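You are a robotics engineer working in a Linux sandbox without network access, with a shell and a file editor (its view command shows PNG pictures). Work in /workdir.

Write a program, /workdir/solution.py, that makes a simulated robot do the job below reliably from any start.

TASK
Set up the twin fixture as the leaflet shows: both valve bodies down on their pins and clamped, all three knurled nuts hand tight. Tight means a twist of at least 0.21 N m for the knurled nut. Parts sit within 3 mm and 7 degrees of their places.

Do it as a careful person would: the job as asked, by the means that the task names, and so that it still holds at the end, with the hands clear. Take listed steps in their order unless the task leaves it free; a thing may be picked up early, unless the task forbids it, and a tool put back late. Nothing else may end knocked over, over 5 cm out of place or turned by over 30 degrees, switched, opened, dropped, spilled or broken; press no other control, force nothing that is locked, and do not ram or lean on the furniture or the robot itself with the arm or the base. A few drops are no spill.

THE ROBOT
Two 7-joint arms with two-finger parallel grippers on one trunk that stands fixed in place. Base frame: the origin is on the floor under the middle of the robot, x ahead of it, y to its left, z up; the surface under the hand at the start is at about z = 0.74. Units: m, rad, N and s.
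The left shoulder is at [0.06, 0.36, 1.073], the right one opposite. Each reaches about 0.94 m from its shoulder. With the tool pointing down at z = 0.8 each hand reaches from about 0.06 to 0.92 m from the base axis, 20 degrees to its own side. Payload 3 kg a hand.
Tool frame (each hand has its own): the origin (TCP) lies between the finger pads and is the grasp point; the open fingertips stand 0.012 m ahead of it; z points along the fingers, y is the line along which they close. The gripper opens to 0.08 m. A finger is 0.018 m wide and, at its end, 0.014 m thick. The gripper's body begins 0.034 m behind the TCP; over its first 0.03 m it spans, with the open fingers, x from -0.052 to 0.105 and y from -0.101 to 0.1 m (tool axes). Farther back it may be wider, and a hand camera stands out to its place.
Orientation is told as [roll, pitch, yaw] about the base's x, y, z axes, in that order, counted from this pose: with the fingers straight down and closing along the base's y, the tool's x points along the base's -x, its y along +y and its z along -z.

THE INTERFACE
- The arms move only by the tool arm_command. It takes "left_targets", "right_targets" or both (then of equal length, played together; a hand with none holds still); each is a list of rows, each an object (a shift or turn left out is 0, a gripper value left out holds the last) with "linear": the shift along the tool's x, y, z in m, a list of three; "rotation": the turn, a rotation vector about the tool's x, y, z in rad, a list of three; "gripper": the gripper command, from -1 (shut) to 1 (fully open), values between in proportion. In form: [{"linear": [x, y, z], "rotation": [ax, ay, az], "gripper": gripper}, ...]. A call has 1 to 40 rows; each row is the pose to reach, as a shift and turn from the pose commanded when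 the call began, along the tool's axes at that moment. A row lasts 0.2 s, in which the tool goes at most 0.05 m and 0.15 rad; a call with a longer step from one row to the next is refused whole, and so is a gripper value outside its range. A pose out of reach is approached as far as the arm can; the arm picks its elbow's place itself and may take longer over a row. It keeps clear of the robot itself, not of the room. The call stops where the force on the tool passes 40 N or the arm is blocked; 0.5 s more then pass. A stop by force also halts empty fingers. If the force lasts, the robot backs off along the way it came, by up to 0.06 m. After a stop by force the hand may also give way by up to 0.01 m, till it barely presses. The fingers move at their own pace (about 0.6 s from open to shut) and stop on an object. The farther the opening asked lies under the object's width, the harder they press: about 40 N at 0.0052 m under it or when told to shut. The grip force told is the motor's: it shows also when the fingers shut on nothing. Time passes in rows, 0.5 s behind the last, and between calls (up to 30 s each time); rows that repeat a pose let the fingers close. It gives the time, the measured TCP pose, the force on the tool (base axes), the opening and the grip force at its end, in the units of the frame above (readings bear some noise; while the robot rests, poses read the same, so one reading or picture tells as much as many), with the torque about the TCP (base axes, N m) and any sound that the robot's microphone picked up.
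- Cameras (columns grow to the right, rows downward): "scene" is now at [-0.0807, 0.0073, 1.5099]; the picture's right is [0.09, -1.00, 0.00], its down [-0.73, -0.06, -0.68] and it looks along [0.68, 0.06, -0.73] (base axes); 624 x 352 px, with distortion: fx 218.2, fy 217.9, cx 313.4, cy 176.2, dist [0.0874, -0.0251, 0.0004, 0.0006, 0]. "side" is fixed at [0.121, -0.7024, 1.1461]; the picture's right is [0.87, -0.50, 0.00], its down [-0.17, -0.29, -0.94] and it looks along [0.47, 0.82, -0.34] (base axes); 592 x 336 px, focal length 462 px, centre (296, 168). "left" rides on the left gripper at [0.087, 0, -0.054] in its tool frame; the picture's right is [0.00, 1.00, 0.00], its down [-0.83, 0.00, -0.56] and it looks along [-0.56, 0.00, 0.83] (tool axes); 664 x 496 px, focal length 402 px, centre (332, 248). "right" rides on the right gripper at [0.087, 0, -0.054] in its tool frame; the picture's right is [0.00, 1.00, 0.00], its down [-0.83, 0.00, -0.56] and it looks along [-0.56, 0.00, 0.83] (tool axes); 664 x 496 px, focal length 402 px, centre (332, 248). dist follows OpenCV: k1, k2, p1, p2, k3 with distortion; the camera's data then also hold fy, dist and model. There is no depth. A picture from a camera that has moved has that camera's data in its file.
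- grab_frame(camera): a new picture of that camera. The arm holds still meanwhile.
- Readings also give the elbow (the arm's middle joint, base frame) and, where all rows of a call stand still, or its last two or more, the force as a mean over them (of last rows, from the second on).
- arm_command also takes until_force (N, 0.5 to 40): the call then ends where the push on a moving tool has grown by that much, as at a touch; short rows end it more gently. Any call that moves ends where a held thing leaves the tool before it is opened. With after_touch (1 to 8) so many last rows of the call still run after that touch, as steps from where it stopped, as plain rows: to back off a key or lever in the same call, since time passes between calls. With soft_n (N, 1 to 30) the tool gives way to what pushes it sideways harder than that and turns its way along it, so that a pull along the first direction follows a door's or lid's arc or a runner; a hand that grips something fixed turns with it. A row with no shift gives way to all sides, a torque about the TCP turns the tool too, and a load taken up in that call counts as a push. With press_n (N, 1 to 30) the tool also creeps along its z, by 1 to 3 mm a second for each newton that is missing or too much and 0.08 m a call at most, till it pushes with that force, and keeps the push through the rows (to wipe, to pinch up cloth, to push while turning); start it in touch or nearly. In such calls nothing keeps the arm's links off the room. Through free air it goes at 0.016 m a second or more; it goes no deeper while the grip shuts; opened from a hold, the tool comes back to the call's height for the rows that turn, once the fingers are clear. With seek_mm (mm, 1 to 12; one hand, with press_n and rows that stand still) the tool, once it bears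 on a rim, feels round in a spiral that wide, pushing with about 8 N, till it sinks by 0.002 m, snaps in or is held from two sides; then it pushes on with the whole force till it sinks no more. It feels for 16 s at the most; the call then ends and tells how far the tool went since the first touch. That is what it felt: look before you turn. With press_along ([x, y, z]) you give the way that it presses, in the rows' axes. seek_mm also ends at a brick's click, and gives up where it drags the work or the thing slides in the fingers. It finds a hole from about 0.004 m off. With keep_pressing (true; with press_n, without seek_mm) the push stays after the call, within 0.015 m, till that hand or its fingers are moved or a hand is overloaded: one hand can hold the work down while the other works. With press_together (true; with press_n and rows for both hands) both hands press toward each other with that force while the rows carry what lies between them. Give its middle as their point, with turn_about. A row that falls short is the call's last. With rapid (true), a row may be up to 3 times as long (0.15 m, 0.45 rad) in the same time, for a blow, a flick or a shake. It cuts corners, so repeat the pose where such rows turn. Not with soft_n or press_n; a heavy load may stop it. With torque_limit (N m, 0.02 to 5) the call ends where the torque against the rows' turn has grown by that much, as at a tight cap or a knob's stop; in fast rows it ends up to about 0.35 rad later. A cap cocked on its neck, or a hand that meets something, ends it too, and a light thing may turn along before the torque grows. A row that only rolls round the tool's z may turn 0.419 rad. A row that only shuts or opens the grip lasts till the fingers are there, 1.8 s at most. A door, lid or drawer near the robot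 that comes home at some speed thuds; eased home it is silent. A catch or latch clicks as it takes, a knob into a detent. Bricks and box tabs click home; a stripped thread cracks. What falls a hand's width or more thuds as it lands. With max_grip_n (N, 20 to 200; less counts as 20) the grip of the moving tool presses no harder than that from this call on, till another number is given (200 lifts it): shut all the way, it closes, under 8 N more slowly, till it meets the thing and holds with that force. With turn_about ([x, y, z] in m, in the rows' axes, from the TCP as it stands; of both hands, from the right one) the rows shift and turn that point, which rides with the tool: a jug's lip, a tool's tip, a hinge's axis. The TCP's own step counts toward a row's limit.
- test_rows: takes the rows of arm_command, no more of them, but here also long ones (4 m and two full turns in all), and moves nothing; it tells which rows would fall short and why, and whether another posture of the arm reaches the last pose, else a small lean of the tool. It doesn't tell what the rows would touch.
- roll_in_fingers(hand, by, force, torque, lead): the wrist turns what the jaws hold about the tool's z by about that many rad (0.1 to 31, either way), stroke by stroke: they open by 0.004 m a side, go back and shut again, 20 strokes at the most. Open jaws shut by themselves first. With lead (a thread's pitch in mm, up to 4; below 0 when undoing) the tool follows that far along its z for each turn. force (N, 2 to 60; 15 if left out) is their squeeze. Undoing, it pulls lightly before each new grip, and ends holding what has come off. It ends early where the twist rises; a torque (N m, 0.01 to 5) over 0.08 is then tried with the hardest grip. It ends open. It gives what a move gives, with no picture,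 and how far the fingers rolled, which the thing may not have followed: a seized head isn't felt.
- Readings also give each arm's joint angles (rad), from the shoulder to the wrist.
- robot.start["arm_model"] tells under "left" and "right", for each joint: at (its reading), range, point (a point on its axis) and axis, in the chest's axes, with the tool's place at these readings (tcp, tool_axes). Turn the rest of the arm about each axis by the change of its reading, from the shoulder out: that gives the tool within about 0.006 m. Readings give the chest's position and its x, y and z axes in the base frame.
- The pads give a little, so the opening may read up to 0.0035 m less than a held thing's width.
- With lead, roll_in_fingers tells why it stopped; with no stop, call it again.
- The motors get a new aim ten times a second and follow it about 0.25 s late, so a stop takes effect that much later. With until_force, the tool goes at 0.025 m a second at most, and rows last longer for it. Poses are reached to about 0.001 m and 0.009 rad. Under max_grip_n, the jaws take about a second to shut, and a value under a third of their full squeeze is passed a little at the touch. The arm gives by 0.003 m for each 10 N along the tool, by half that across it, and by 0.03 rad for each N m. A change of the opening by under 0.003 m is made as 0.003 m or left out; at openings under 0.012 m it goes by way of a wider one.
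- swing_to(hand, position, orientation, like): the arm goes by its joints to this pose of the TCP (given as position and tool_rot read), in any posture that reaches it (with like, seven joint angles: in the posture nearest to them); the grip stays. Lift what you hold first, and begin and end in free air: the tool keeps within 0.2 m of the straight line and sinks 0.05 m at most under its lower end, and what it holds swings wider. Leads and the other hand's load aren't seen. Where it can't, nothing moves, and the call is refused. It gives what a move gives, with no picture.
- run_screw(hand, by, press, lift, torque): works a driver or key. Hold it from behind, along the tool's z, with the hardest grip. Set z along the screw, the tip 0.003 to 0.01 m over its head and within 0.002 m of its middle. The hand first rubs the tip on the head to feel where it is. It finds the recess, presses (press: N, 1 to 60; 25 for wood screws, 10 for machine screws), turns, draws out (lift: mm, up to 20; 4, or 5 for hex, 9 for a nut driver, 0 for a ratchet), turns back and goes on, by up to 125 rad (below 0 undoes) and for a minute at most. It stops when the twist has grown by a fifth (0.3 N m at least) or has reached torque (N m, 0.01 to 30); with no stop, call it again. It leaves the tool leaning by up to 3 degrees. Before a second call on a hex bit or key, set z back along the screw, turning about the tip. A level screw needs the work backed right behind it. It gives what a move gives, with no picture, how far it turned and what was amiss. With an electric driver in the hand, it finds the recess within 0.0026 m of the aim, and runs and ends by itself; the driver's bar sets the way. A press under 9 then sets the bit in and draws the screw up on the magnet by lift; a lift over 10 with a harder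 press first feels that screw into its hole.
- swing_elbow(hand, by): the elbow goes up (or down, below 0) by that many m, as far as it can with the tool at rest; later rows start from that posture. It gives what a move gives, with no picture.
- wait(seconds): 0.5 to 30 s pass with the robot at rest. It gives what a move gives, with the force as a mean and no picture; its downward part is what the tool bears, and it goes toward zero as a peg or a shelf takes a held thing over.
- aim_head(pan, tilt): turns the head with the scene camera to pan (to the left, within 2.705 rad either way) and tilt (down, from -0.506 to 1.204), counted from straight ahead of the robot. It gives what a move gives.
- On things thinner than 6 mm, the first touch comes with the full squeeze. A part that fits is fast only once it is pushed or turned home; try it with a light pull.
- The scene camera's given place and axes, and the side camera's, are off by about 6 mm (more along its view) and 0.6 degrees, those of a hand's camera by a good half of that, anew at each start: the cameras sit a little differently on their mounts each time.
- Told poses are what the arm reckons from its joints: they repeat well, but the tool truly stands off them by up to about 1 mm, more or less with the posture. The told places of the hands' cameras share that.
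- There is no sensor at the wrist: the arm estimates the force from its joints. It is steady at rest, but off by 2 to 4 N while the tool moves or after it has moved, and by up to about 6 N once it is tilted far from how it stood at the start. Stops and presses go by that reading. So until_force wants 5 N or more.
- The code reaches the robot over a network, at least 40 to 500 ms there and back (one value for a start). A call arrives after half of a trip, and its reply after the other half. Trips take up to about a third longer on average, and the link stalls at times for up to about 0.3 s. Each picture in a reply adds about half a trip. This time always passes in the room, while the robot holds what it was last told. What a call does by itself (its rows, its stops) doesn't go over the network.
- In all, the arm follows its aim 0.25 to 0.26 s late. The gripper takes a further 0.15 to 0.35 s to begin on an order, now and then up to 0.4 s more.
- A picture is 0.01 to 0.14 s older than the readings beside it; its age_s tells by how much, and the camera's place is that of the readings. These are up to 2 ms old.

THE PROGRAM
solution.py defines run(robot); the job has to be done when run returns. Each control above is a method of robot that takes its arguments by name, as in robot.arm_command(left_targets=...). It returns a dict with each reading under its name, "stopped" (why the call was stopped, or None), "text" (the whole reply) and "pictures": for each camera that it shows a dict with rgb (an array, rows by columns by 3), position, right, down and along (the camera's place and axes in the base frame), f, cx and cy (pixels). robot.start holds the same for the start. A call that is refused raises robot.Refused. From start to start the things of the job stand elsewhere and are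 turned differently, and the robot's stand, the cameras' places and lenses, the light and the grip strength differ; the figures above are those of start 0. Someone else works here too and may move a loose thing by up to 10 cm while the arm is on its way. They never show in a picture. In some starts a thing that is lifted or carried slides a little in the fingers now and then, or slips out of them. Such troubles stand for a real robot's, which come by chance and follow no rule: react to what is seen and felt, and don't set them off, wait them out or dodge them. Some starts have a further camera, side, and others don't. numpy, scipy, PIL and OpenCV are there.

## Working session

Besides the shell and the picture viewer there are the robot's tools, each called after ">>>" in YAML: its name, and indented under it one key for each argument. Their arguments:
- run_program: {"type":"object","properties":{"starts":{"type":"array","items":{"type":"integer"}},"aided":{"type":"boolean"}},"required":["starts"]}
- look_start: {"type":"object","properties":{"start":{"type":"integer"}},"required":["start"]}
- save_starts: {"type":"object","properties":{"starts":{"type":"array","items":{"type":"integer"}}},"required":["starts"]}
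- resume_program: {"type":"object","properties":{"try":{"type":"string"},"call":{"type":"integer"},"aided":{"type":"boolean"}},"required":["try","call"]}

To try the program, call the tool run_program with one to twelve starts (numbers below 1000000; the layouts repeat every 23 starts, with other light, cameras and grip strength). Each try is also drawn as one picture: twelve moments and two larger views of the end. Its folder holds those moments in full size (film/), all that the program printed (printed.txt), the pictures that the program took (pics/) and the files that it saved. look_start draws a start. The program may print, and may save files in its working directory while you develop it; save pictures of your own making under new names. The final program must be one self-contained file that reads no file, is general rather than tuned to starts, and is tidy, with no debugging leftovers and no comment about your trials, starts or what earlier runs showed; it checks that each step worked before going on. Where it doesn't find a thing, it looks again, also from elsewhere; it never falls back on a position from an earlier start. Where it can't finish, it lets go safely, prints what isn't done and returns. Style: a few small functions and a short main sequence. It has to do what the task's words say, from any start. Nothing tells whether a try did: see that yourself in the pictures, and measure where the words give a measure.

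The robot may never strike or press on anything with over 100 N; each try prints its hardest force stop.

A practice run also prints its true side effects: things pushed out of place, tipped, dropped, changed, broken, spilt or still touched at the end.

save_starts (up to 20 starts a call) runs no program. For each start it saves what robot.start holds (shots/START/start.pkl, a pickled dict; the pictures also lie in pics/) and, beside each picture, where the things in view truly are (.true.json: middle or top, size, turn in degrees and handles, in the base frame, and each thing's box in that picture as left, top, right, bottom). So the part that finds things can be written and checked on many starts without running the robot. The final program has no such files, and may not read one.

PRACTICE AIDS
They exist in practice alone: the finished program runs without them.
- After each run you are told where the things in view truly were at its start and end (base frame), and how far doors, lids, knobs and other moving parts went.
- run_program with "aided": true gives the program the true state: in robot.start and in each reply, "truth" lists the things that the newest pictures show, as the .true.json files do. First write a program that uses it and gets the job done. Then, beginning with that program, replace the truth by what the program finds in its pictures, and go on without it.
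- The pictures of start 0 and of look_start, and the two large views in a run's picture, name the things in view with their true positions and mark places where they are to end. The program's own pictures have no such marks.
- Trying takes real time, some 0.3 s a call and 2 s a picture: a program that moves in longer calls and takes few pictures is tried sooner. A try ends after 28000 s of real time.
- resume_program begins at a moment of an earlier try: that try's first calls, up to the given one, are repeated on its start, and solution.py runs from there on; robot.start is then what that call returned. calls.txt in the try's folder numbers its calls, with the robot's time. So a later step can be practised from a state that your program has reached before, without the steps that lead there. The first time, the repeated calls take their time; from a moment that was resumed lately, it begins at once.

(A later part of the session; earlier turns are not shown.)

>>> run_program:
  starts: [41,24,25,29,30,32,33,36,40,42,43,45]
  aided: true

```text
start 41: the program ran to its end; ended at 1256 s after 404 calls; force stops 0; side effects: none; picture: runs/016_start41/film.png
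truly, at the start (base frame, m): locating pin middle [0.603, 0.443, 0.757], turned -7.0 degrees; locating pin middle [0.745, 0.345, 0.763], turned -128.0 degrees; locating pin middle [0.76, 0.097, 0.757], turned 118.0 degrees; locating pin middle [0.474, 0.174, 0.757], turned 106.0 degrees; heel post middle [0.861, 0.237, 0.764], turned -7.0 degrees; valve body middle [0.467, 0.085, 0.75], turned 82.0 degrees; strap clamp middle [0.549, -0.334, 0.746], turned -26.0 degrees; heel post middle [0.769, 0.432, 0.764], turned 111.0 degrees; valve body middle [0.747, -0.034, 0.75], turned -177.0 degrees; strap clamp middle [0.44, -0.373, 0.746], turned 96.0 degrees; bridge clamp middle [0.449, -0.232, 0.748], turned -84.0 degrees; thick washer middle [0.651, -0.263, 0.763], turned -70.0 degrees; thick washer middle [0.672, -0.319, 0.763], turned -70.0 degrees; thick washer middle [0.693, -0.375, 0.763], turned -70.0 degrees; knurled nut middle [0.573, -0.213, 0.749], turned -162.0 degrees; knurled nut middle [0.76, -0.122, 0.749], turned -81.0 degrees
truly, at the end (base frame, m): locating pin middle [0.64, 0.072, 0.765], turned -22.0 degrees; locating pin middle [0.64, 0.028, 0.765], turned -159.0 degrees; locating pin middle [0.64, -0.072, 0.765], turned 69.0 degrees; locating pin middle [0.64, -0.028, 0.765], turned 77.0 degrees; heel post middle [0.64, 0.134, 0.772], turned -22.0 degrees; valve body middle [0.64, 0.05, 0.78], turned 90.0 degrees; strap clamp middle [0.641, 0.111, 0.796], turned -90.0 degrees; heel post middle [0.64, -0.134, 0.772], turned 36.0 degrees; valve body middle [0.641, -0.05, 0.78], turned 90.0 degrees; strap clamp middle [0.641, -0.11, 0.796], turned 90.0 degrees; bridge clamp middle [0.641, 0.001, 0.793], turned -90.0 degrees; thick washer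 middle [0.64, 0.104, 0.804], turned -41.0 degrees; thick washer middle [0.64, 0.0, 0.804], turned -23.0 degrees; thick washer middle [0.64, -0.103, 0.804], turned -41.0 degrees; knurled nut middle [0.64, -0.104, 0.816], turned -85.0 degrees; knurled nut middle [0.64, 0.0, 0.816], turned 7.0 degrees
Done: all parts are seated and the nuts are tight.

start 24: the program ran to its end; ended at 1439 s after 624 calls; force stops 0; side effects: none; picture: runs/016_start24/film.png
truly, at the start (base frame, m): locating pin middle [0.499, 0.024, 0.757], turned -21.0 degrees; locating pin middle [0.648, 0.312, 0.757], turned 35.0 degrees; locating pin middle [0.828, 0.36, 0.757], turned 142.0 degrees; locating pin middle [0.716, 0.467, 0.757], turned -138.0 degrees; heel post middle [0.634, 0.234, 0.764], turned -127.0 degrees; valve body middle [0.562, 0.373, 0.75], turned 56.0 degrees; strap clamp middle [0.552, 0.048, 0.746], turned -71.0 degrees; heel post middle [0.837, -0.099, 0.764], turned 59.0 degrees; valve body middle [0.562, 0.229, 0.75], turned -108.0 degrees; strap clamp middle [0.627, -0.39, 0.746], turned -125.0 degrees; bridge clamp middle [0.826, -0.301, 0.748], turned -43.0 degrees; thick washer middle [0.744, -0.284, 0.763], turned -86.0 degrees; thick washer middle [0.749, -0.344, 0.763], turned -86.0 degrees; thick washer middle [0.753, -0.404, 0.763], turned -86.0 degrees; knurled nut middle [0.553, -0.035, 0.749], turned 78.0 degrees; knurled nut middle [0.591, -0.098, 0.749], turned -163.0 degrees
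truly, at the end (base frame, m): locating pin middle [0.69, -0.072, 0.765], turned -52.0 degrees; locating pin middle [0.69, -0.028, 0.765], turned 36.0 degrees; locating pin middle [0.69, 0.028, 0.765], turned 112.0 degrees; locating pin middle [0.69, 0.072, 0.765], turned -151.0 degrees; heel post middle [0.69, -0.134, 0.772], turned -99.0 degrees; valve body middle [0.69, 0.05, 0.78], turned 90.0 degrees; strap clamp middle [0.69, 0.11, 0.796], turned -90.0 degrees; heel post middle [0.69, 0.134, 0.772], turned 117.0 degrees; valve body middle [0.69, -0.051, 0.78], turned -90.0 degrees; strap clamp middle [0.69, -0.111, 0.796], turned 91.0 degrees; bridge clamp middle [0.691, 0.0, 0.793], turned -90.0 degrees; thick washer middle [0.69, -0.001, 0.804], turned -55.0 degrees; thick washer middle [0.69, 0.104, 0.804], turned -133.0 degrees; thick washer middle [0.689, -0.104, 0.804], turned -38.0 degrees; knurled nut middle [0.69, 0.104, 0.816], turned 97.0 degrees; knurled nut middle [0.69, 0.0, 0.816], turned -76.0 degrees
Done: all parts are seated and the nuts are tight.

start 25: the program ran to its end; ended at 1410 s after 669 calls; force stops 1, the hardest at 40 N; side effects: none; picture: runs/016_start25/film.png
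truly, at the start (base frame, m): locating pin middle [0.496, 0.006, 0.757], turned -99.0 degrees; locating pin middle [0.772, 0.211, 0.757], turned 153.0 degrees; locating pin middle [0.748, 0.284, 0.757], turned -75.0 degrees; locating pin middle [0.504, 0.077, 0.749], turned -90.0 degrees; heel post middle [0.542, 0.42, 0.764], turned -148.0 degrees; valve body middle [0.435, 0.144, 0.75], turned 123.0 degrees; strap clamp middle [0.625, -0.514, 0.746], turned 163.0 degrees; heel post middle [0.473, 0.379, 0.764], turned -138.0 degrees; valve body middle [0.431, -0.028, 0.75], turned 165.0 degrees; strap clamp middle [0.421, -0.557, 0.746], turned -37.0 degrees; bridge clamp middle [0.486, -0.273, 0.748], turned 82.0 degrees; thick washer middle [0.651, -0.296, 0.763], turned -83.0 degrees; thick washer middle [0.658, -0.355, 0.763], turned -83.0 degrees; thick washer middle [0.666, -0.415, 0.763], turned -83.0 degrees; knurled nut middle [0.424, -0.117, 0.749], turned -1.0 degrees; knurled nut middle [0.514, -0.432, 0.749], turned 84.0 degrees
truly, at the end (base frame, m): locating pin middle [0.59, -0.122, 0.765], turned -98.0 degrees; locating pin middle [0.59, 0.022, 0.765], turned -161.0 degrees; heel post middle [0.59, 0.084, 0.772], turned -179.0 degrees; valve body middle [0.59, 0.0, 0.78], turned 90.0 degrees; strap clamp middle [0.59, 0.061, 0.796], turned -89.0 degrees; heel post middle [0.59, -0.184, 0.772], turned 117.0 degrees; valve body middle [0.59, -0.101, 0.78], turned 89.0 degrees; strap clamp middle [0.59, -0.161, 0.796], turned 91.0 degrees; bridge clamp middle [0.589, -0.049, 0.793], turned 90.0 degrees; thick washer middle [0.59, 0.053, 0.804], turned -81.0 degrees; thick washer middle [0.59, -0.05, 0.804], turned -53.0 degrees; thick washer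 middle [0.59, -0.154, 0.804], turned -36.0 degrees; knurled nut middle [0.59, -0.05, 0.816], turned 10.0 degrees; knurled nut middle [0.59, -0.154, 0.816], turned -169.0 degrees; knurled nut middle [0.59, 0.054, 0.816], turned 135.0 degrees
Done: all parts are seated and the nuts are tight.

start 29: the program ran to its end; ended at 1432 s after 462 calls; force stops 0; side effects: none; picture: runs/016_start29/film.png
truly, at the start (base frame, m): locating pin middle [0.738, 0.326, 0.757], turned 26.0 degrees; locating pin middle [0.442, 0.107, 0.757], turned 13.0 degrees; locating pin middle [0.547, -0.017, 0.749], turned -89.0 degrees; locating pin middle [0.79, 0.208, 0.757], turned 87.0 degrees; heel post middle [0.536, 0.361, 0.748], turned -94.0 degrees; valve body middle [0.488, 0.251, 0.75], turned -85.0 degrees; strap clamp middle [0.498, -0.351, 0.746], turned 70.0 degrees; heel post middle [0.448, 0.439, 0.764], turned 17.0 degrees; valve body middle [0.751, 0.033, 0.75], turned 177.0 degrees; strap clamp middle [0.461, -0.073, 0.746], turned -118.0 degrees; bridge clamp middle [0.518, -0.144, 0.748], turned -167.0 degrees; thick washer middle [0.775, -0.29, 0.763], turned -106.0 degrees; thick washer middle [0.759, -0.347, 0.763], turned -106.0 degrees; thick washer middle [0.742, -0.405, 0.763], turned -106.0 degrees; knurled nut middle [0.664, -0.243, 0.749], turned 83.0 degrees; knurled nut middle [0.564, -0.262, 0.749], turned -136.0 degrees
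truly, at the end (base frame, m): locating pin middle [0.64, -0.028, 0.765], turned -4.0 degrees; locating pin middle [0.64, -0.072, 0.765], turned 13.0 degrees; locating pin middle [0.64, 0.028, 0.765], turned 27.0 degrees; locating pin middle [0.64, 0.072, 0.765], turned 39.0 degrees; heel post middle [0.64, 0.134, 0.772], turned 11.0 degrees; valve body middle [0.641, 0.05, 0.78], turned -90.0 degrees; strap clamp middle [0.64, -0.112, 0.796], turned 91.0 degrees; heel post middle [0.64, -0.134, 0.772], turned -62.0 degrees; valve body middle [0.64, -0.051, 0.78], turned 89.0 degrees; strap clamp middle [0.64, 0.111, 0.796], turned -90.0 degrees; bridge clamp middle [0.64, 0.0, 0.793], turned -90.0 degrees; thick washer middle [0.64, 0.103, 0.804], turned -31.0 degrees; thick washer middle [0.64, -0.001, 0.804], turned -75.0 degrees; thick washer middle [0.639, -0.105, 0.804], turned -119.0 degrees; knurled nut middle [0.64, 0.104, 0.816], turned 178.0 degrees; knurled nut middle [0.64, -0.104, 0.816], turned -99.0 degrees
Done: all parts are seated and the nuts are tight.

start 30: the program ran to its end; ended at 1366 s after 557 calls; force stops 0; side effects: none; picture: runs/016_start30/film.png
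truly, at the start (base frame, m): locating pin middle [0.562, 0.437, 0.757], turned 114.0 degrees; locating pin middle [0.516, 0.505, 0.757], turned 126.0 degrees; locating pin middle [0.769, 0.303, 0.757], turned 61.0 degrees; locating pin middle [0.543, 0.158, 0.749], turned -87.0 degrees; heel post middle [0.78, 0.499, 0.764], turned -142.0 degrees; valve body middle [0.488, 0.342, 0.75], turned 59.0 degrees; strap clamp middle [0.551, -0.088, 0.746], turned -142.0 degrees; heel post middle [0.775, 0.181, 0.764], turned -159.0 degrees; valve body middle [0.566, 0.635, 0.75], turned 136.0 degrees; strap clamp middle [0.679, -0.194, 0.746], turned -108.0 degrees; bridge clamp middle [0.596, -0.371, 0.748], turned -147.0 degrees; thick washer middle [0.758, 0.015, 0.763], turned -87.0 degrees; thick washer middle [0.761, -0.045, 0.763], turned -87.0 degrees; thick washer middle [0.764, -0.105, 0.763], turned -87.0 degrees; knurled nut middle [0.548, -0.219, 0.749], turned -127.0 degrees; knurled nut middle [0.511, -0.008, 0.749], turned 153.0 degrees
truly, at the end (base frame, m): locating pin middle [0.64, 0.222, 0.765], turned 128.0 degrees; locating pin middle [0.64, 0.122, 0.765], turned 111.0 degrees; heel post middle [0.64, 0.284, 0.772], turned 169.0 degrees; valve body middle [0.64, 0.1, 0.78], turned 89.0 degrees; strap clamp middle [0.639, 0.038, 0.796], turned 90.0 degrees; heel post middle [0.64, 0.016, 0.772], turned 173.0 degrees; valve body middle [0.64, 0.2, 0.78], turned 90.0 degrees; strap clamp middle [0.641, 0.26, 0.796], turned -90.0 degrees; bridge clamp middle [0.64, 0.15, 0.793], turned -90.0 degrees; thick washer middle [0.64, 0.253, 0.804], turned -137.0 degrees; thick washer middle [0.64, 0.149, 0.804], turned 34.0 degrees; thick washer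 middle [0.64, 0.045, 0.804], turned -40.0 degrees; knurled nut middle [0.64, 0.046, 0.816], turned -93.0 degrees; knurled nut middle [0.64, 0.254, 0.816], turned -96.0 degrees; knurled nut middle [0.64, 0.15, 0.816], turned 92.0 degrees; green pallet middle [0.5, -0.845, 0.752], turned -89.0 degrees
Done: all parts are seated and the nuts are tight.

start 32: the program ran to its end; ended at 1655 s after 722 calls; force stops 0; side effects: none; picture: runs/016_start32/film.png
truly, at the start (base frame, m): locating pin middle [0.817, 0.299, 0.757], turned -76.0 degrees; locating pin middle [0.598, 0.197, 0.757], turned 122.0 degrees; locating pin middle [0.769, 0.485, 0.757], turned 141.0 degrees; locating pin middle [0.852, 0.381, 0.757], turned 110.0 degrees; heel post middle [0.52, 0.163, 0.764], turned -110.0 degrees; valve body middle [0.79, 0.195, 0.75], turned 71.0 degrees; strap clamp middle [0.565, 0.088, 0.746], turned -97.0 degrees; heel post middle [0.485, 0.254, 0.764], turned 159.0 degrees; valve body middle [0.537, 0.455, 0.75], turned -102.0 degrees; strap clamp middle [0.516, -0.374, 0.746], turned 0.0 degrees; bridge clamp middle [0.854, -0.41, 0.748], turned -158.0 degrees; thick washer middle [0.761, -0.169, 0.763], turned -63.0 degrees; thick washer middle [0.789, -0.222, 0.763], turned -63.0 degrees; thick washer middle [0.816, -0.275, 0.763], turned -63.0 degrees; knurled nut middle [0.567, -0.266, 0.749], turned -158.0 degrees; knurled nut middle [0.783, 0.07, 0.749], turned 150.0 degrees
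truly, at the end (base frame, m): locating pin middle [0.69, 0.022, 0.765], turned -77.0 degrees; locating pin middle [0.69, -0.022, 0.765], turned 91.0 degrees; heel post middle [0.69, -0.084, 0.772], turned -116.0 degrees; valve body middle [0.691, 0.1, 0.78], turned 90.0 degrees; strap clamp middle [0.69, 0.161, 0.796], turned -90.0 degrees; heel post middle [0.69, 0.184, 0.772], turned 143.0 degrees; valve body middle [0.69, -0.001, 0.78], turned -90.0 degrees; strap clamp middle [0.69, -0.061, 0.796], turned 91.0 degrees; bridge clamp middle [0.69, 0.05, 0.793], turned -90.0 degrees; thick washer middle [0.69, 0.153, 0.804], turned -92.0 degrees; thick washer middle [0.69, 0.049, 0.804], turned -64.0 degrees; thick washer middle [0.69, -0.054, 0.804], turned -2.0 degrees; knurled nut middle [0.69, 0.05, 0.816], turned -86.0 degrees; knurled nut middle [0.69, 0.154, 0.816], turned -54.0 degrees; knurled nut middle [0.69, -0.054, 0.816], turned -175.0 degrees
Done: all parts are seated and the nuts are tight.

start 33: the program ran to its end; ended at 1424 s after 642 calls; force stops 1, the hardest at 46 N; side effects: none; picture: runs/016_start33/film.png
truly, at the start (base frame, m): locating pin middle [0.599, 0.501, 0.757], turned 38.0 degrees; locating pin middle [0.51, 0.49, 0.757], turned 153.0 degrees; locating pin middle [0.714, 0.307, 0.757], turned -47.0 degrees; locating pin middle [0.449, 0.138, 0.749], turned 91.0 degrees; heel post middle [0.378, 0.493, 0.764], turned -177.0 degrees; valve body middle [0.412, 0.321, 0.75], turned -103.0 degrees; strap clamp middle [0.5, -0.266, 0.746], turned 163.0 degrees; heel post middle [0.365, 0.017, 0.764], turned 36.0 degrees; valve body middle [0.404, 0.194, 0.75], turned 163.0 degrees; strap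 clamp middle [0.681, -0.425, 0.746], turned 161.0 degrees; bridge clamp middle [0.442, -0.391, 0.748], turned -52.0 degrees; thick washer middle [0.647, -0.232, 0.763], turned -110.0 degrees; thick washer middle [0.627, -0.288, 0.763], turned -110.0 degrees; thick washer middle [0.607, -0.345, 0.763], turned -110.0 degrees; knurled nut middle [0.656, -0.012, 0.749], turned 144.0 degrees; knurled nut middle [0.386, -0.098, 0.749], turned 149.0 degrees
truly, at the end (base frame, m): locating pin middle [0.54, 0.028, 0.765], turned 10.0 degrees; locating pin middle [0.54, -0.028, 0.765], turned 126.0 degrees; locating pin middle [0.54, -0.072, 0.765], turned -77.0 degrees; locating pin middle [0.54, 0.072, 0.765], turned -81.0 degrees; heel post middle [0.54, 0.134, 0.772], turned 123.0 degrees; valve body middle [0.54, 0.051, 0.78], turned 90.0 degrees; strap clamp middle [0.54, 0.112, 0.796], turned -90.0 degrees; heel post middle [0.54, -0.134, 0.772], turned 21.0 degrees; valve body middle [0.54, -0.051, 0.78], turned 90.0 degrees; strap clamp middle [0.54, -0.111, 0.796], turned 90.0 degrees; bridge clamp middle [0.54, 0.001, 0.793], turned -90.0 degrees; thick washer middle [0.541, 0.0, 0.804], turned -65.0 degrees; thick washer middle [0.54, -0.103, 0.804], turned -65.0 degrees; knurled nut middle [0.54, 0.104, 0.816], turned 153.0 degrees; knurled nut middle [0.54, 0.0, 0.816], turned -139.0 degrees; knurled nut middle [0.54, -0.104, 0.816], turned 13.0 degrees
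Done: all parts are seated and the nuts are tight.

start 36: the program ran to its end; ended at 1345 s after 408 calls; force stops 0; side effects: none; picture: runs/016_start36/film.png
truly, at the start (base frame, m): locating pin middle [0.662, 0.206, 0.749], turned 158.0 degrees; locating pin middle [0.426, 0.212, 0.757], turned 81.0 degrees; locating pin middle [0.687, 0.081, 0.757], turned -30.0 degrees; locating pin middle [0.711, 0.254, 0.757], turned 71.0 degrees; heel post middle [0.463, 0.183, 0.764], turned 28.0 degrees; valve body middle [0.485, 0.337, 0.75], turned 150.0 degrees; strap clamp middle [0.43, -0.018, 0.746], turned -15.0 degrees; heel post middle [0.559, 0.225, 0.764], turned -38.0 degrees; valve body middle [0.448, 0.08, 0.75], turned -43.0 degrees; strap clamp middle [0.478, -0.212, 0.746], turned -79.0 degrees; bridge clamp middle [0.697, -0.139, 0.748], turned 3.0 degrees; thick washer middle [0.627, -0.317, 0.763], turned -78.0 degrees; thick washer middle [0.639, -0.376, 0.763], turned -78.0 degrees; thick washer middle [0.651, -0.435, 0.763], turned -78.0 degrees; knurled nut middle [0.848, -0.388, 0.749], turned 99.0 degrees; knurled nut middle [0.718, -0.232, 0.749], turned -84.0 degrees
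truly, at the end (base frame, m): locating pin middle [0.59, 0.072, 0.765], turned 49.0 degrees; locating pin middle [0.59, -0.028, 0.765], turned 46.0 degrees; locating pin middle [0.59, -0.072, 0.765], turned -92.0 degrees; locating pin middle [0.59, 0.028, 0.765], turned 53.0 degrees; heel post middle [0.59, -0.134, 0.772], turned 12.0 degrees; valve body middle [0.59, 0.05, 0.78], turned 90.0 degrees; strap clamp middle [0.59, 0.112, 0.796], turned -90.0 degrees; heel post middle [0.59, 0.134, 0.772], turned -53.0 degrees; valve body middle [0.59, -0.05, 0.78], turned -90.0 degrees; strap clamp middle [0.59, -0.11, 0.796], turned 90.0 degrees; bridge clamp middle [0.59, 0.0, 0.793], turned -90.0 degrees; thick washer middle [0.591, 0.0, 0.804], turned -78.0 degrees; thick washer middle [0.59, -0.104, 0.804], turned -47.0 degrees; knurled nut middle [0.59, 0.0, 0.816], turned 168.0 degrees; knurled nut middle [0.59, 0.104, 0.816], turned -19.0 degrees; knurled nut middle [0.59, -0.104, 0.816], turned -56.0 degrees
Done: all parts are seated and the nuts are tight.

start 40: the program ran to its end; ended at 1887 s after 835 calls; force stops 0; side effects: none; picture: runs/016_start40/film.png
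truly, at the start (base frame, m): locating pin middle [0.88, 0.368, 0.757], turned 114.0 degrees; locating pin middle [0.831, 0.021, 0.757], turned 110.0 degrees; locating pin middle [0.865, 0.132, 0.757], turned -2.0 degrees; locating pin middle [0.611, 0.437, 0.757], turned -163.0 degrees; heel post middle [0.592, 0.075, 0.764], turned -28.0 degrees; valve body middle [0.597, 0.302, 0.75], turned 0.0 degrees; strap clamp middle [0.612, -0.205, 0.746], turned -102.0 degrees; heel post middle [0.606, -0.06, 0.764], turned -166.0 degrees; valve body middle [0.629, 0.149, 0.75], turned 158.0 degrees; strap clamp middle [0.707, -0.541, 0.746], turned -143.0 degrees; bridge clamp middle [0.573, -0.391, 0.748], turned -96.0 degrees; thick washer middle [0.822, -0.329, 0.763], turned -125.0 degrees; thick washer middle [0.788, -0.378, 0.763], turned -125.0 degrees; thick washer middle [0.754, -0.427, 0.763], turned -125.0 degrees; knurled nut middle [0.554, -0.101, 0.749], turned 134.0 degrees; knurled nut middle [0.628, -0.347, 0.749], turned 70.0 degrees
truly, at the end (base frame, m): locating pin middle [0.74, -0.122, 0.765], turned -7.0 degrees; locating pin middle [0.74, 0.022, 0.765], turned 153.0 degrees; locating pin middle [0.74, -0.022, 0.765], turned -47.0 degrees; locating pin middle [0.74, -0.078, 0.765], turned -165.0 degrees; heel post middle [0.74, 0.084, 0.772], turned -58.0 degrees; valve body middle [0.74, 0.0, 0.78], turned -90.0 degrees; strap clamp middle [0.74, 0.062, 0.796], turned -90.0 degrees; heel post middle [0.74, -0.184, 0.772], turned -149.0 degrees; valve body middle [0.74, -0.101, 0.78], turned 90.0 degrees; strap clamp middle [0.74, -0.161, 0.796], turned 91.0 degrees; bridge clamp middle [0.741, -0.051, 0.793], turned -90.0 degrees; thick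 washer middle [0.74, 0.054, 0.804], turned 135.0 degrees; thick washer middle [0.74, -0.051, 0.804], turned -124.0 degrees; thick washer middle [0.74, -0.154, 0.804], turned -79.0 degrees; knurled nut middle [0.74, -0.05, 0.816], turned 147.0 degrees; knurled nut middle [0.74, -0.154, 0.816], turned 124.0 degrees
Done: all parts are seated and the nuts are tight.

start 42: the program ran to its end; ended at 1239 s after 445 calls; force stops 0; side effects: none; picture: runs/016_start42/film.png
truly, at the start (base frame, m): locating pin middle [0.593, 0.448, 0.757], turned -179.0 degrees; locating pin middle [0.467, 0.422, 0.757], turned 79.0 degrees; locating pin middle [0.629, 0.491, 0.757], turned 107.0 degrees; locating pin middle [0.784, 0.052, 0.757], turned -15.0 degrees; heel post middle [0.819, 0.346, 0.764], turned -113.0 degrees; valve body middle [0.534, 0.151, 0.75], turned 162.0 degrees; strap clamp middle [0.784, -0.078, 0.746], turned -133.0 degrees; heel post middle [0.673, 0.59, 0.764], turned -83.0 degrees; valve body middle [0.577, 0.253, 0.75], turned 21.0 degrees; strap clamp middle [0.526, -0.258, 0.746], turned -8.0 degrees; bridge clamp middle [0.518, 0.053, 0.748], turned 63.0 degrees; thick washer middle [0.788, -0.183, 0.763], turned -80.0 degrees; thick washer middle [0.798, -0.242, 0.763], turned -80.0 degrees; thick washer middle [0.809, -0.301, 0.763], turned -80.0 degrees; knurled nut middle [0.577, 0.038, 0.749], turned -19.0 degrees; knurled nut middle [0.63, -0.175, 0.749], turned -162.0 degrees
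truly, at the end (base frame, m): locating pin middle [0.69, 0.072, 0.765], turned 111.0 degrees; locating pin middle [0.69, 0.028, 0.765], turned 31.0 degrees; locating pin middle [0.69, 0.128, 0.765], turned 77.0 degrees; locating pin middle [0.69, 0.172, 0.765], turned 105.0 degrees; heel post middle [0.69, -0.034, 0.772], turned -85.0 degrees; valve body middle [0.69, 0.049, 0.78], turned 90.0 degrees; strap clamp middle [0.691, 0.211, 0.796], turned -89.0 degrees; heel post middle [0.69, 0.234, 0.772], turned -128.0 degrees; valve body middle [0.691, 0.15, 0.78], turned -90.0 degrees; strap clamp middle [0.69, -0.011, 0.796], turned 90.0 degrees; bridge clamp middle [0.689, 0.099, 0.793], turned 90.0 degrees; thick washer middle [0.691, 0.203, 0.804], turned -73.0 degrees; thick washer middle [0.69, 0.099, 0.804], turned -44.0 degrees; thick washer middle [0.69, -0.004, 0.804], turned -46.0 degrees; knurled nut middle [0.69, 0.204, 0.816], turned -36.0 degrees; knurled nut middle [0.69, 0.1, 0.816], turned -156.0 degrees
Done: all parts are seated and the nuts are tight.

start 43: the program ran to its end; ended at 1394 s after 518 calls; force stops 0; side effects: none; picture: runs/016_start43/film.png
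truly, at the start (base frame, m): locating pin middle [0.633, 0.442, 0.757], turned 80.0 degrees; locating pin middle [0.762, 0.063, 0.757], turned -53.0 degrees; locating pin middle [0.588, 0.344, 0.757], turned -29.0 degrees; locating pin middle [0.753, 0.186, 0.757], turned -129.0 degrees; heel post middle [0.53, 0.125, 0.764], turned 96.0 degrees; valve body middle [0.471, 0.208, 0.75], turned 135.0 degrees; strap clamp middle [0.521, -0.037, 0.746], turned 23.0 degrees; heel post middle [0.459, 0.285, 0.764], turned -32.0 degrees; valve body middle [0.459, 0.032, 0.75], turned -177.0 degrees; strap clamp middle [0.491, -0.306, 0.746], turned 32.0 degrees; bridge clamp middle [0.748, -0.033, 0.748], turned 39.0 degrees; thick washer middle [0.817, -0.245, 0.763], turned -105.0 degrees; thick washer middle [0.802, -0.303, 0.763], turned -105.0 degrees; thick washer middle [0.787, -0.362, 0.763], turned -105.0 degrees; knurled nut middle [0.63, -0.301, 0.749], turned 68.0 degrees; knurled nut middle [0.504, -0.39, 0.749], turned 161.0 degrees
truly, at the end (base frame, m): locating pin middle [0.64, 0.028, 0.765], turned 118.0 degrees; locating pin middle [0.64, -0.072, 0.765], turned -113.0 degrees; locating pin middle [0.64, 0.072, 0.765], turned 45.0 degrees; locating pin middle [0.64, -0.028, 0.765], turned -121.0 degrees; heel post middle [0.64, -0.134, 0.772], turned 63.0 degrees; valve body middle [0.64, 0.05, 0.78], turned 89.0 degrees; strap clamp middle [0.641, 0.111, 0.796], turned -89.0 degrees; heel post middle [0.64, 0.134, 0.772], turned -47.0 degrees; valve body middle [0.64, -0.05, 0.78], turned -90.0 degrees; strap clamp middle [0.639, -0.111, 0.796], turned 90.0 degrees; bridge clamp middle [0.64, 0.0, 0.793], turned 91.0 degrees; thick washer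 middle [0.64, 0.103, 0.804], turned -91.0 degrees; thick washer middle [0.64, -0.001, 0.804], turned -73.0 degrees; thick washer middle [0.64, -0.104, 0.804], turned -45.0 degrees; knurled nut middle [0.64, 0.0, 0.816], turned 151.0 degrees; knurled nut middle [0.64, -0.104, 0.816], turned -126.0 degrees
Done: all parts are seated and the nuts are tight.

start 45: the program ran to its end; ended at 1242 s after 512 calls; force stops 0; side effects: none; picture: runs/016_start45/film.png
truly, at the start (base frame, m): locating pin middle [0.514, 0.217, 0.757], turned -10.0 degrees; locating pin middle [0.525, 0.167, 0.757], turned -65.0 degrees; locating pin middle [0.476, 0.374, 0.757], turned 19.0 degrees; locating pin middle [0.816, 0.256, 0.757], turned -163.0 degrees; heel post middle [0.527, 0.095, 0.764], turned -140.0 degrees; valve body middle [0.468, 0.296, 0.75], turned -124.0 degrees; strap clamp middle [0.53, -0.444, 0.746], turned -126.0 degrees; heel post middle [0.475, 0.0, 0.764], turned -65.0 degrees; valve body middle [0.465, 0.077, 0.75], turned -85.0 degrees; strap clamp middle [0.696, -0.463, 0.746], turned 79.0 degrees; bridge clamp middle [0.409, -0.294, 0.748], turned -127.0 degrees; thick washer middle [0.663, -0.254, 0.763], turned -90.0 degrees; thick washer middle [0.663, -0.314, 0.763], turned -90.0 degrees; thick washer middle [0.663, -0.374, 0.763], turned -90.0 degrees; knurled nut middle [0.595, -0.209, 0.749], turned -105.0 degrees; knurled nut middle [0.706, -0.089, 0.749], turned 83.0 degrees
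truly, at the end (base frame, m): locating pin middle [0.59, -0.028, 0.765], turned -25.0 degrees; locating pin middle [0.59, -0.072, 0.765], turned -76.0 degrees; locating pin middle [0.59, 0.072, 0.765], turned 19.0 degrees; locating pin middle [0.59, 0.028, 0.765], turned -165.0 degrees; heel post middle [0.59, 0.134, 0.772], turned -170.0 degrees; valve body middle [0.591, 0.05, 0.78], turned -90.0 degrees; strap clamp middle [0.59, 0.111, 0.796], turned -90.0 degrees; heel post middle [0.59, -0.134, 0.772], turned -21.0 degrees; valve body middle [0.59, -0.051, 0.78], turned -90.0 degrees; strap clamp middle [0.59, -0.11, 0.796], turned 91.0 degrees; bridge clamp middle [0.591, 0.0, 0.793], turned -90.0 degrees; thick washer middle [0.59, 0.104, 0.804], turned -120.0 degrees; thick washer middle [0.59, -0.001, 0.804], turned -104.0 degrees; thick washer middle [0.59, -0.104, 0.804], turned -60.0 degrees; knurled nut middle [0.59, -0.104, 0.816], turned -101.0 degrees; knurled nut middle [0.59, 0.104, 0.816], turned -94.0 degrees
Done: all parts are seated and the nuts are tight.
```

```bash
cd /workdir; python3 brief.py runs/016_start{41,24,25,29,30,32} | grep -v "^Done" | cut -c1-200
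```

```text
===== runs/016_start41
#35 t65 survey [640.5 0.4 760.2 0. leaflet 20 [('loca', 4), ('valv', 2), ('heel', 2), ('brid', 1), ('stra', 2), ('wash', 3), ('knur', 3)]
#99 t244 valve body right c0.6 w50 (0.468,0.085,0.018) y82 p-0 st0.527 w-0.2 -> (0.641,0.051,0.048) y90 p-0 st0.628 w0.2
#107 t263 feel True [ 0.4 1.3 11.5] F [1.2, 1.5, -0.2]
#110 t266 feel True [ 0.4 1.7 11.1] F [0.3, 0.8, -0.8]
#285 t1106 twist 0.48 strokes 1 ['41']
#340 t1173 twist 0.54 strokes 2 ['41']
#400 t1246 twist 0.54 strokes 2 ['42']
#404 t1256 end
===== runs/016_start24
#35 t56 survey [689.8 0.2 760.1 0. leaflet 20 [('loca', 4), ('valv', 2), ('heel', 2), ('brid', 1), ('stra', 2), ('wash', 3), ('knur', 3)]
#112 t247 heel post right c2.5 w16 (0.836,-0.099,0.039) y29 p-15 st0.691 w-0.6 -> (0.689,-0.135,0.047) y60 p-15 st0.551 w-0.1
#119 t264 in hand [0. 0. 0.] [0. 0. 0.] sc 0.08 w 14.7 true [(([ 0.3, 5.4, -10.9]), 96.0, 15)]
#120 t266 feel True [-1. 1.4 22.7] F [0.0, -0.8, 2.0]
#122 t266 in hand [0. 0. 0.] [0. 0. 0.] sc 0.06 w 14.7 true [(([ 0.4, 6.2, -11.5]), 96.0, 15)]
#124 t271 in hand [0. 0. 0.] [0. 0. 0.] sc 0.12 w 14.7 true [(([ 3.4, 4.9, -11. ]), 66.0, 15)]
#125 t273 feel True [ 0.1 0.3 10.9] F [-1.0, -1.1, 3.5]
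heel post: it would not go down
#127 t275 feel True [ 0.3 0.4 195.3] F [-0.7, -0.4, 2.9]
#135 t287 search -> False [(([633.8, 234.3, 764.6]), 0.97, 1), (([ 838. , -103.5, 747.9]), 0.87, 0)] 
#148 t314 heel post STOPOVER right c19.8 w49 (0.834,-0.102,0.017) y164 p20 st0.689 w1.8 -> (0.489,0.121,0.018) y135 p5 st0.568 w0.7
#159 t355 heel post right c12.5 w16 (0.481,0.111,0.017) y45 p-30 st0.487 w-0.8 -> (0.682,0.139,0.045) y150 p60 st0.688 w1.2
#172 t391 bridge clamp right c0.7 w26 (0.825,-0.301,0.019) y137 p-0 st0.687 w1.5 -> (0.690,0.000,0.064) y90 p-0 st0.640 w0.3
#178 t405 STOP [ 792. -201.6 776.9] SLIP
#186 t420 search -> False [(([ 807.1, -233.6, 748.6]), 0.95, 1)] 
#199 t446 strap clamp STOPOVER right c2.5 w26 (0.628,-0.390,0.014) y55 p-0 st0.493 w0.2 -> (0.570,-0.360,0.014) y135 p-0 st0.437 w1.6
#224 t506 strap clamp left c0.4 w26 (0.551,0.048,0.014) y-71 p-0 st0.507 w0.1 -> (0.690,0.111,0.064) y-90 p-0 st0.592 w-0.4
#232 t528 feel True [-0. 0.4 1.6] F [0.8, 0.8, 1.2]
#249 t560 washer right c0.0 w23 (0.748,-0.344,0.031) y59 p-0 st0.607 w0.2 -> (0.690,0.000,0.078) y90 p-0 st0.639 w0.3
#255 t576 STOP [610.6 -5.5 800.8] SLIP
#263 t590 search -> False [(([ 743.8, -283.8, 762.9]), 0.65, 1), (([613.9, -27.6, 742.4]), 0.75, 1)] 
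#429 t1264 twist 0.46 strokes 3 ['28']
#525 t1352 twist 0.40 strokes 3 ['28']
#620 t1431 twist 0.36 strokes 3 ['28']
#624 t1440 end
===== runs/016_start25
#35 t54 survey [589.4 -50.1 760.1 0. leaflet 20 [('loca', 4), ('valv', 2), ('heel', 2), ('brid', 1), ('stra', 2), ('wash', 3), ('knur', 3)]
#72 t144 locating pin STOPOVER left c16.8 w18 (0.496,0.076,0.017) y-0 p-25 st0.398 w1.4 -> (0.540,-0.105,0.045) y-135 p65 st0.633 w-0.8
#223 t489 knurled nut right c0.0 w30 (0.513,-0.432,0.018) y30 p-0 st0.386 w-0.1 -> (0.589,-0.154,0.093) y60 p-0 st0.481 w-0.1
#232 t515 roll [ 589.1 -152. 830.3] 1.92 2 the force on the tool passed its limit at 40 N (the readings are from after the stop)
#235 t517 seated False [-0.5 0.4 0. ] 0.28 true [(([0.8, 0.1, 6.7]), -18.0, 0)]
#241 t527 search -> True [(([ 886.7, -421.3, 749.3]), 0.88, 1), (([ 423. , -118. , 749.3]), 0.74, 1)] 
#259 t719 knurled nut STOPOVER right c4.8 w30 (0.885,-0.421,0.018) y2 p-20 st0.691 w-0.7 -> (0.468,-0.251,0.018) y60 p-20 st0.321 w0.0
#377 t1005 twist 0.15 strokes 3 ['21']
#473 t1215 twist 0.28 strokes 3 ['21']
#569 t1309 twist 0.29 strokes 3 ['20']
#665 t1401 twist 0.26 strokes 3 ['21']
#669 t1410 end
===== runs/016_start29
#35 t66 survey [640.1 -1.1 760.4 0. leaflet 20 [('loca', 4), ('valv', 2), ('heel', 2), ('brid', 1), ('stra', 2), ('wash', 3), ('knur', 3)]
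#48 t112 locating pin left c1.8 w8 (0.792,0.207,0.037) y-60 p-0 st0.665 w-0.1 -> (0.640,-0.029,0.045) y-75 p-0 st0.616 w0.1
#54 t125 STOP [780.5 193. 822.6] SLIP
#62 t139 search -> False [(([739.1, 323.7, 757.4]), 0.94, 1), (([547.6, -18.3, 749.4]), 0.83, 0), (([814.4, 225.8, 749.4]), 0.78, 0)
#76 t197 locating pin STOPOVER right c15.8 w18 (0.539,-0.018,0.017) y1 p-30 st0.457 w-1.4 -> (0.591,0.054,0.046) y135 p60 st0.612 w0.9
#101 t264 locating pin STOPOVER left c66.2 w34 (0.812,0.229,0.018) y-52 p-15 st0.651 w0.0 -> (0.520,0.081,0.019) y-90 p-0 st0.463 w-0.2
#112 t306 locating pin STOPOVER left c16.0 w18 (0.512,0.079,0.017) y0 p-30 st0.403 w1.3 -> (0.614,-0.155,0.046) y-150 p60 st0.660 w-1.1
#138 t384 valve body left c1.9 w50 (0.751,0.032,0.018) y-3 p-0 st0.686 w1.2 -> (0.640,-0.052,0.048) y-90 p-0 st0.628 w-0.2
#145 t405 in hand [ 0. -0. -4.1] [-0. -0.1 0. ] sc 0.92 w 50.0 true [(([-0.5, 0.9, 0.4]), 90.0, 0)]
#151 t419 valve body right c0.6 w50 (0.487,0.251,0.018) y95 p-0 st0.666 w-0.1 -> (0.640,0.049,0.048) y90 p-0 st0.627 w0.2
#158 t439 in hand [0. 0. 0.] [0. 0. 0.] sc 0.11 w 50.0 true [(([ -0.2, 11.8, -11.4]), -89.0, 0)]
#159 t441 feel True [ 1.6 -0. 23.1] F [-1.3, 0.7, -0.1]
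#161 t442 in hand [0. 0. 0.] [0. 0. 0.] sc 0.11 w 50.0 true [(([ -0.7, 11.5, -12.1]), -89.0, 0)]
#163 t449 in hand [0. 0. 0.] [0. 0. 0.] sc 0.11 w 50.0 true [(([ -1. , 11.8, -12.4]), -84.0, 0)]
#164 t451 feel True [ 1.2 0.5 11.2] F [-1.5, -0.2, 0.7]
valve body: it would not go down
#166 t453 feel True [ -0.1 -0.1 195.1] F [-1.7, -0.4, -0.1]
#175 t475 search -> False [(([486.6, 260.6, 750.4]), 1.0, 1)] 
#188 t498 heel post left c0.9 w16 (0.449,0.437,0.039) y-32 p5 st0.332 w0.0 -> (0.640,-0.136,0.047) y-120 p5 st0.683 w-0.6
#197 t526 feel True [0.1 0.4 2.8] F [0.7, -1.5, 1.4]
#199 t527 in hand [-0. 0.1 -3.5] [ 0.1 0.8 -0. ] sc 0.82 w 14.8 true [(([ 0.2, 1.2, -0. ]), -63.0, 0)]
#204 t532 heel post left c13.4 w16 (0.525,0.361,0.019) y-4 p-25 st0.340 w0.7 -> (0.648,0.140,0.044) y45 p65 st0.675 w1.9
#279 t707 washer right c0.0 w23 (0.774,-0.290,0.031) y59 p-0 st0.637 w0.1 -> (0.640,0.103,0.078) y90 p-0 st0.656 w0.1
#285 t725 STOP [538.3 -67. 794.6] SLIP
#293 t739 search -> False [(([545.1, -89.5, 742.7]), 0.79, 1)] 
#397 t1350 twist 0.49 strokes 2 ['37']
#429 t1384 twist 0.50 strokes 1 ['38']
#458 t1423 twist 0.47 strokes 1 ['37']
#462 t1432 end
===== runs/016_start30
#35 t61 survey [639.8 148.6 761. 0. leaflet 20 [('loca', 4), ('valv', 2), ('heel', 2), ('brid', 1), ('stra', 2), ('wash', 3), ('knur', 3)]
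#48 t105 locating pin left c1.0 w8 (0.563,0.437,0.038) y-30 p5 st0.443 w0.1 -> (0.640,0.120,0.046) y-60 p5 st0.559 w0.1
locating pin: the grip missed
#61 t129 search -> False [(([516.9, 505.5, 758. ]), 0.97, 1), (([540.7, 159.1, 750. ]), 0.8, 0), (([576.8, 485.3, 750. ]), 0.81, 0)]
#74 t156 locating pin STOPOVER left c15.5 w18 (0.532,0.159,0.017) y3 p-30 st0.383 w1.2 -> (0.655,-0.008,0.046) y-120 p60 st0.663 w-0.8
#98 t217 locating pin STOPOVER left c16.7 w18 (0.574,0.476,0.017) y-106 p40 st0.424 w-1.3 -> (0.618,0.304,0.048) y-60 p-50 st0.432 w-0.2
#122 t268 valve body left c0.8 w50 (0.487,0.343,0.019) y-122 p-0 st0.356 w-1.3 -> (0.639,0.098,0.049) y-90 p-0 st0.553 w-0.4
#130 t287 feel True [ 0.7 -0. 11.9] F [-1.7, -0.7, 2.8]
#133 t290 feel True [ 1.3 -0.3 11.8] F [-0.9, -0.8, 2.1]
#136 t293 feel True [ 1.5 0.4 11.7] F [-0.4, -0.1, 2.5]
#208 t455 strap clamp STOPOVER right c1.9 w26 (0.676,-0.196,0.015) y71 p-0 st0.561 w0.2 -> (0.481,0.270,0.015) y135 p-0 st0.678 w0.6
#216 t477 in hand [-0.2 0.1 -4.3] [-0. 4.2 0. ] sc 0.79 w 25.7 true [(([-1.1, -0.7, -1.1]), -45.0, 3)]
#259 t575 washer left c0.8 w23 (0.756,0.013,0.032) y-43 p-5 st0.681 w0.5 -> (0.641,0.253,0.079) y-90 p-5 st0.502 w-0.6
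#267 t596 feel True [0.6 1.1 6.8] F [-1.2, -1.3, 2.6]
#270 t599 feel True [0.5 1. 6.8] F [-1.2, -0.4, 1.9]
#273 t602 feel True [ 0.9 -0.1 7.7] F [-0.5, -1.0, 1.3]
#276 t605 feel True [0.3 0.9 6.1] F [-0.1, -2.2, 2.0]
#279 t608 feel True [1. 0.3 7.8] F [0.3, -2.5, 1.8]
#425 t1243 twist 0.31 strokes 3 ['30']
#458 t1274 twist 0.49 strokes 1 ['30']
#553 t1359 twist 0.43 strokes 3 ['30']
#557 t1366 end
===== runs/016_start32
#35 t59 survey [689.7 50.2 760. 0. leaflet 20 [('loca', 4), ('valv', 2), ('heel', 2), ('brid', 1), ('stra', 2), ('wash', 3), ('knur', 3)]
#60 t130 locating pin left c2.3 w8 (0.852,0.381,0.037) y0 p-5 st0.693 w0.8 -> (0.690,0.079,0.045) y-75 p-5 st0.597 w-0.1
#68 t150 feel True [ 0.9 -0.3 11.1] F [-0.3, 1.1, 0.9]
#71 t154 feel True [ 0.6 -0.5 11.1] F [0.3, 0.8, 0.8]
#74 t156 feel True [ 0.5 -0.4 11. ] F [0.8, 0.7, -0.1]
#76 t157 in hand [-0. 0.2 -0.1] [0. 3.8 0. ] sc 0.66 w 7.1 true [(([0. , 1.5, 1.3]), 31.0, 5)]
#77 t160 feel True [ 0.9 0.3 11.2] F [0.6, 1.4, 1.1]
#80 t163 feel True [ 0.5 -0.9 11. ] F [-0.6, 1.6, 0.3]
#83 t166 feel True [ 1.2 -0.7 11.1] F [0.2, 1.9, 1.2]
#86 t169 feel True [ 1.4 -1.1 11. ] F [0.2, 1.2, 1.3]
#88 t170 in hand [-0.9 2.8 1.1] [ 0. 8.6 -0. ] sc 0.64 w 7.1 true [(([ 0.9, -0.2, -0. ]), 31.0, 6)]
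#106 t204 valve body left c0.7 w50 (0.536,0.456,0.018) y-102 p-0 st0.412 w-1.2 -> (0.690,-0.000,0.048) y-90 p-0 st0.642 w-0.3
#114 t224 in hand [0. 0. 0.] [0. 0. 0.] sc 0.10 w 49.6 true [(([ 0.9, 7. , -12.2]), -90.0, 0)]
#115 t226 feel True [ 0.6 -0.6 24.4] F [-0.3, 0.8, -0.1]
#117 t227 in hand [0. 0. 0.] [0. 0. 0.] sc 0.10 w 49.6 true [(([ 0.7, 6.7, -12.6]), -90.0, 0)]
#120 t237 in hand [0. 0. 0.] [0. 0. 0.] sc 0.06 w 49.6 true [(([ 1.6, 7. , -12.3]), -103.0, 0)]
#121 t239 feel True [ 0.7 -0.4 12.4] F [0.9, 0.9, -0.3]
valve body: it would not go down
#123 t241 feel True [ 0.3 -0.2 194.7] F [0.6, 1.3, -0.6]
#131 t256 search -> False [(([789.3, 195.5, 750. ]), 0.89, 1), (([538.2, 462.6, 750. ]), 1.0, 1)] 
#132 t256 valve body STOPOVER left c3.0 w70 (0.789,0.196,0.018) y-19 p-0 st0.668 w0.7 -> (0.530,-0.030,0.018) y-45 p-0 st0.533 w0.7
#144 t287 valve body right c0.6 w50 (0.530,-0.030,0.018) y45 p-0 st0.498 w-0.6 -> (0.690,-0.000,0.048) y90 p-0 st0.642 w0.3
#150 t303 STOP [654. -7.5 812.3] SLIP
#182 t369 search -> False [(([538.1, 462.4, 750. ]), 1.0, 1)] 
#184 t389 valve body left c4.3 w50 (0.539,0.464,0.018) y-103 p-15 st0.440 w-1.2 -> (0.690,0.001,0.048) y-90 p-15 st0.619 w-0.3
#219 t464 search -> False [(([604.6, -12.1, 750. ]), 1.0, 1)] 
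#220 t464 valve body STOPOVER right c3.1 w70 (0.605,-0.012,0.018) y1 p-0 st0.569 w-1.3 -> (0.530,-0.030,0.018) y45 p-0 st0.498 w-0.6
#284 t630 strap clamp right c0.3 w26 (0.516,-0.374,0.014) y-0 p-0 st0.384 w-0.8 -> (0.690,-0.061,0.064) y90 p-0 st0.612 w0.3
#290 t644 STOP [ 542.8 -285. 784.4] SLIP
#298 t656 search -> False [(([564.1, 88.3, 746. ]), 0.97, 1), (([ 530.6, -307.2, 746. ]), 0.99, 1)] 
#299 t656 strap clamp right c0.4 w26 (0.531,-0.307,0.014) y17 p-0 st0.401 w-0.6 -> (0.690,-0.061,0.064) y90 p-0 st0.612 w0.3
#306 t676 in hand [ 0.1 -0.8 -0.1] [ 0. 8. -0.1] sc 0.79 w 25.7 true [(([ 0.2, -1. , 0.6]), 90.0, 8)]
#378 t968 knurled nut right c0.0 w30 (0.566,-0.264,0.018) y59 p-0 st0.440 w0.1 -> (0.690,0.050,0.093) y75 p-0 st0.664 w-0.1
knurled nut: it is not where it was seen
#388 t986 search -> False [(([782.5, 70.1, 749.2]), 0.94, 1), (([ 508.4, -233. , 749.2]), 0.78, 1)] 
#389 t986 knurled nut right c0.0 w30 (0.508,-0.233,0.018) y59 p-0 st0.393 w-0.0 -> (0.690,0.050,0.093) y75 p-0 st0.664 w-0.1
#395 t999 STOP [ 548.4 -124.1 771.5] SLIP
#403 t1013 search -> False [(([782.5, 70.1, 749.2]), 0.94, 1), (([ 533. , -160.2, 749.2]), 0.79, 1)] 
#420 t1203 knurled nut left c1.3 w30 (0.783,0.070,0.018) y-165 p-0 st0.699 w-1.7 -> (0.690,0.154,0.093) y-60 p-0 st0.575 w0.1
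#422 t1205 located [0. 0. 0.] 0.0deg sc 0.48 loose 1 true [(([ 0.4, -0.1, -0.2]), 150.0, 0)]
#526 t1460 twist 0.30 strokes 3 ['30']
#622 t1554 twist 0.45 strokes 3 ['30']
#718 t1647 twist 0.33 strokes 3 ['30']
#722 t1655 end
```

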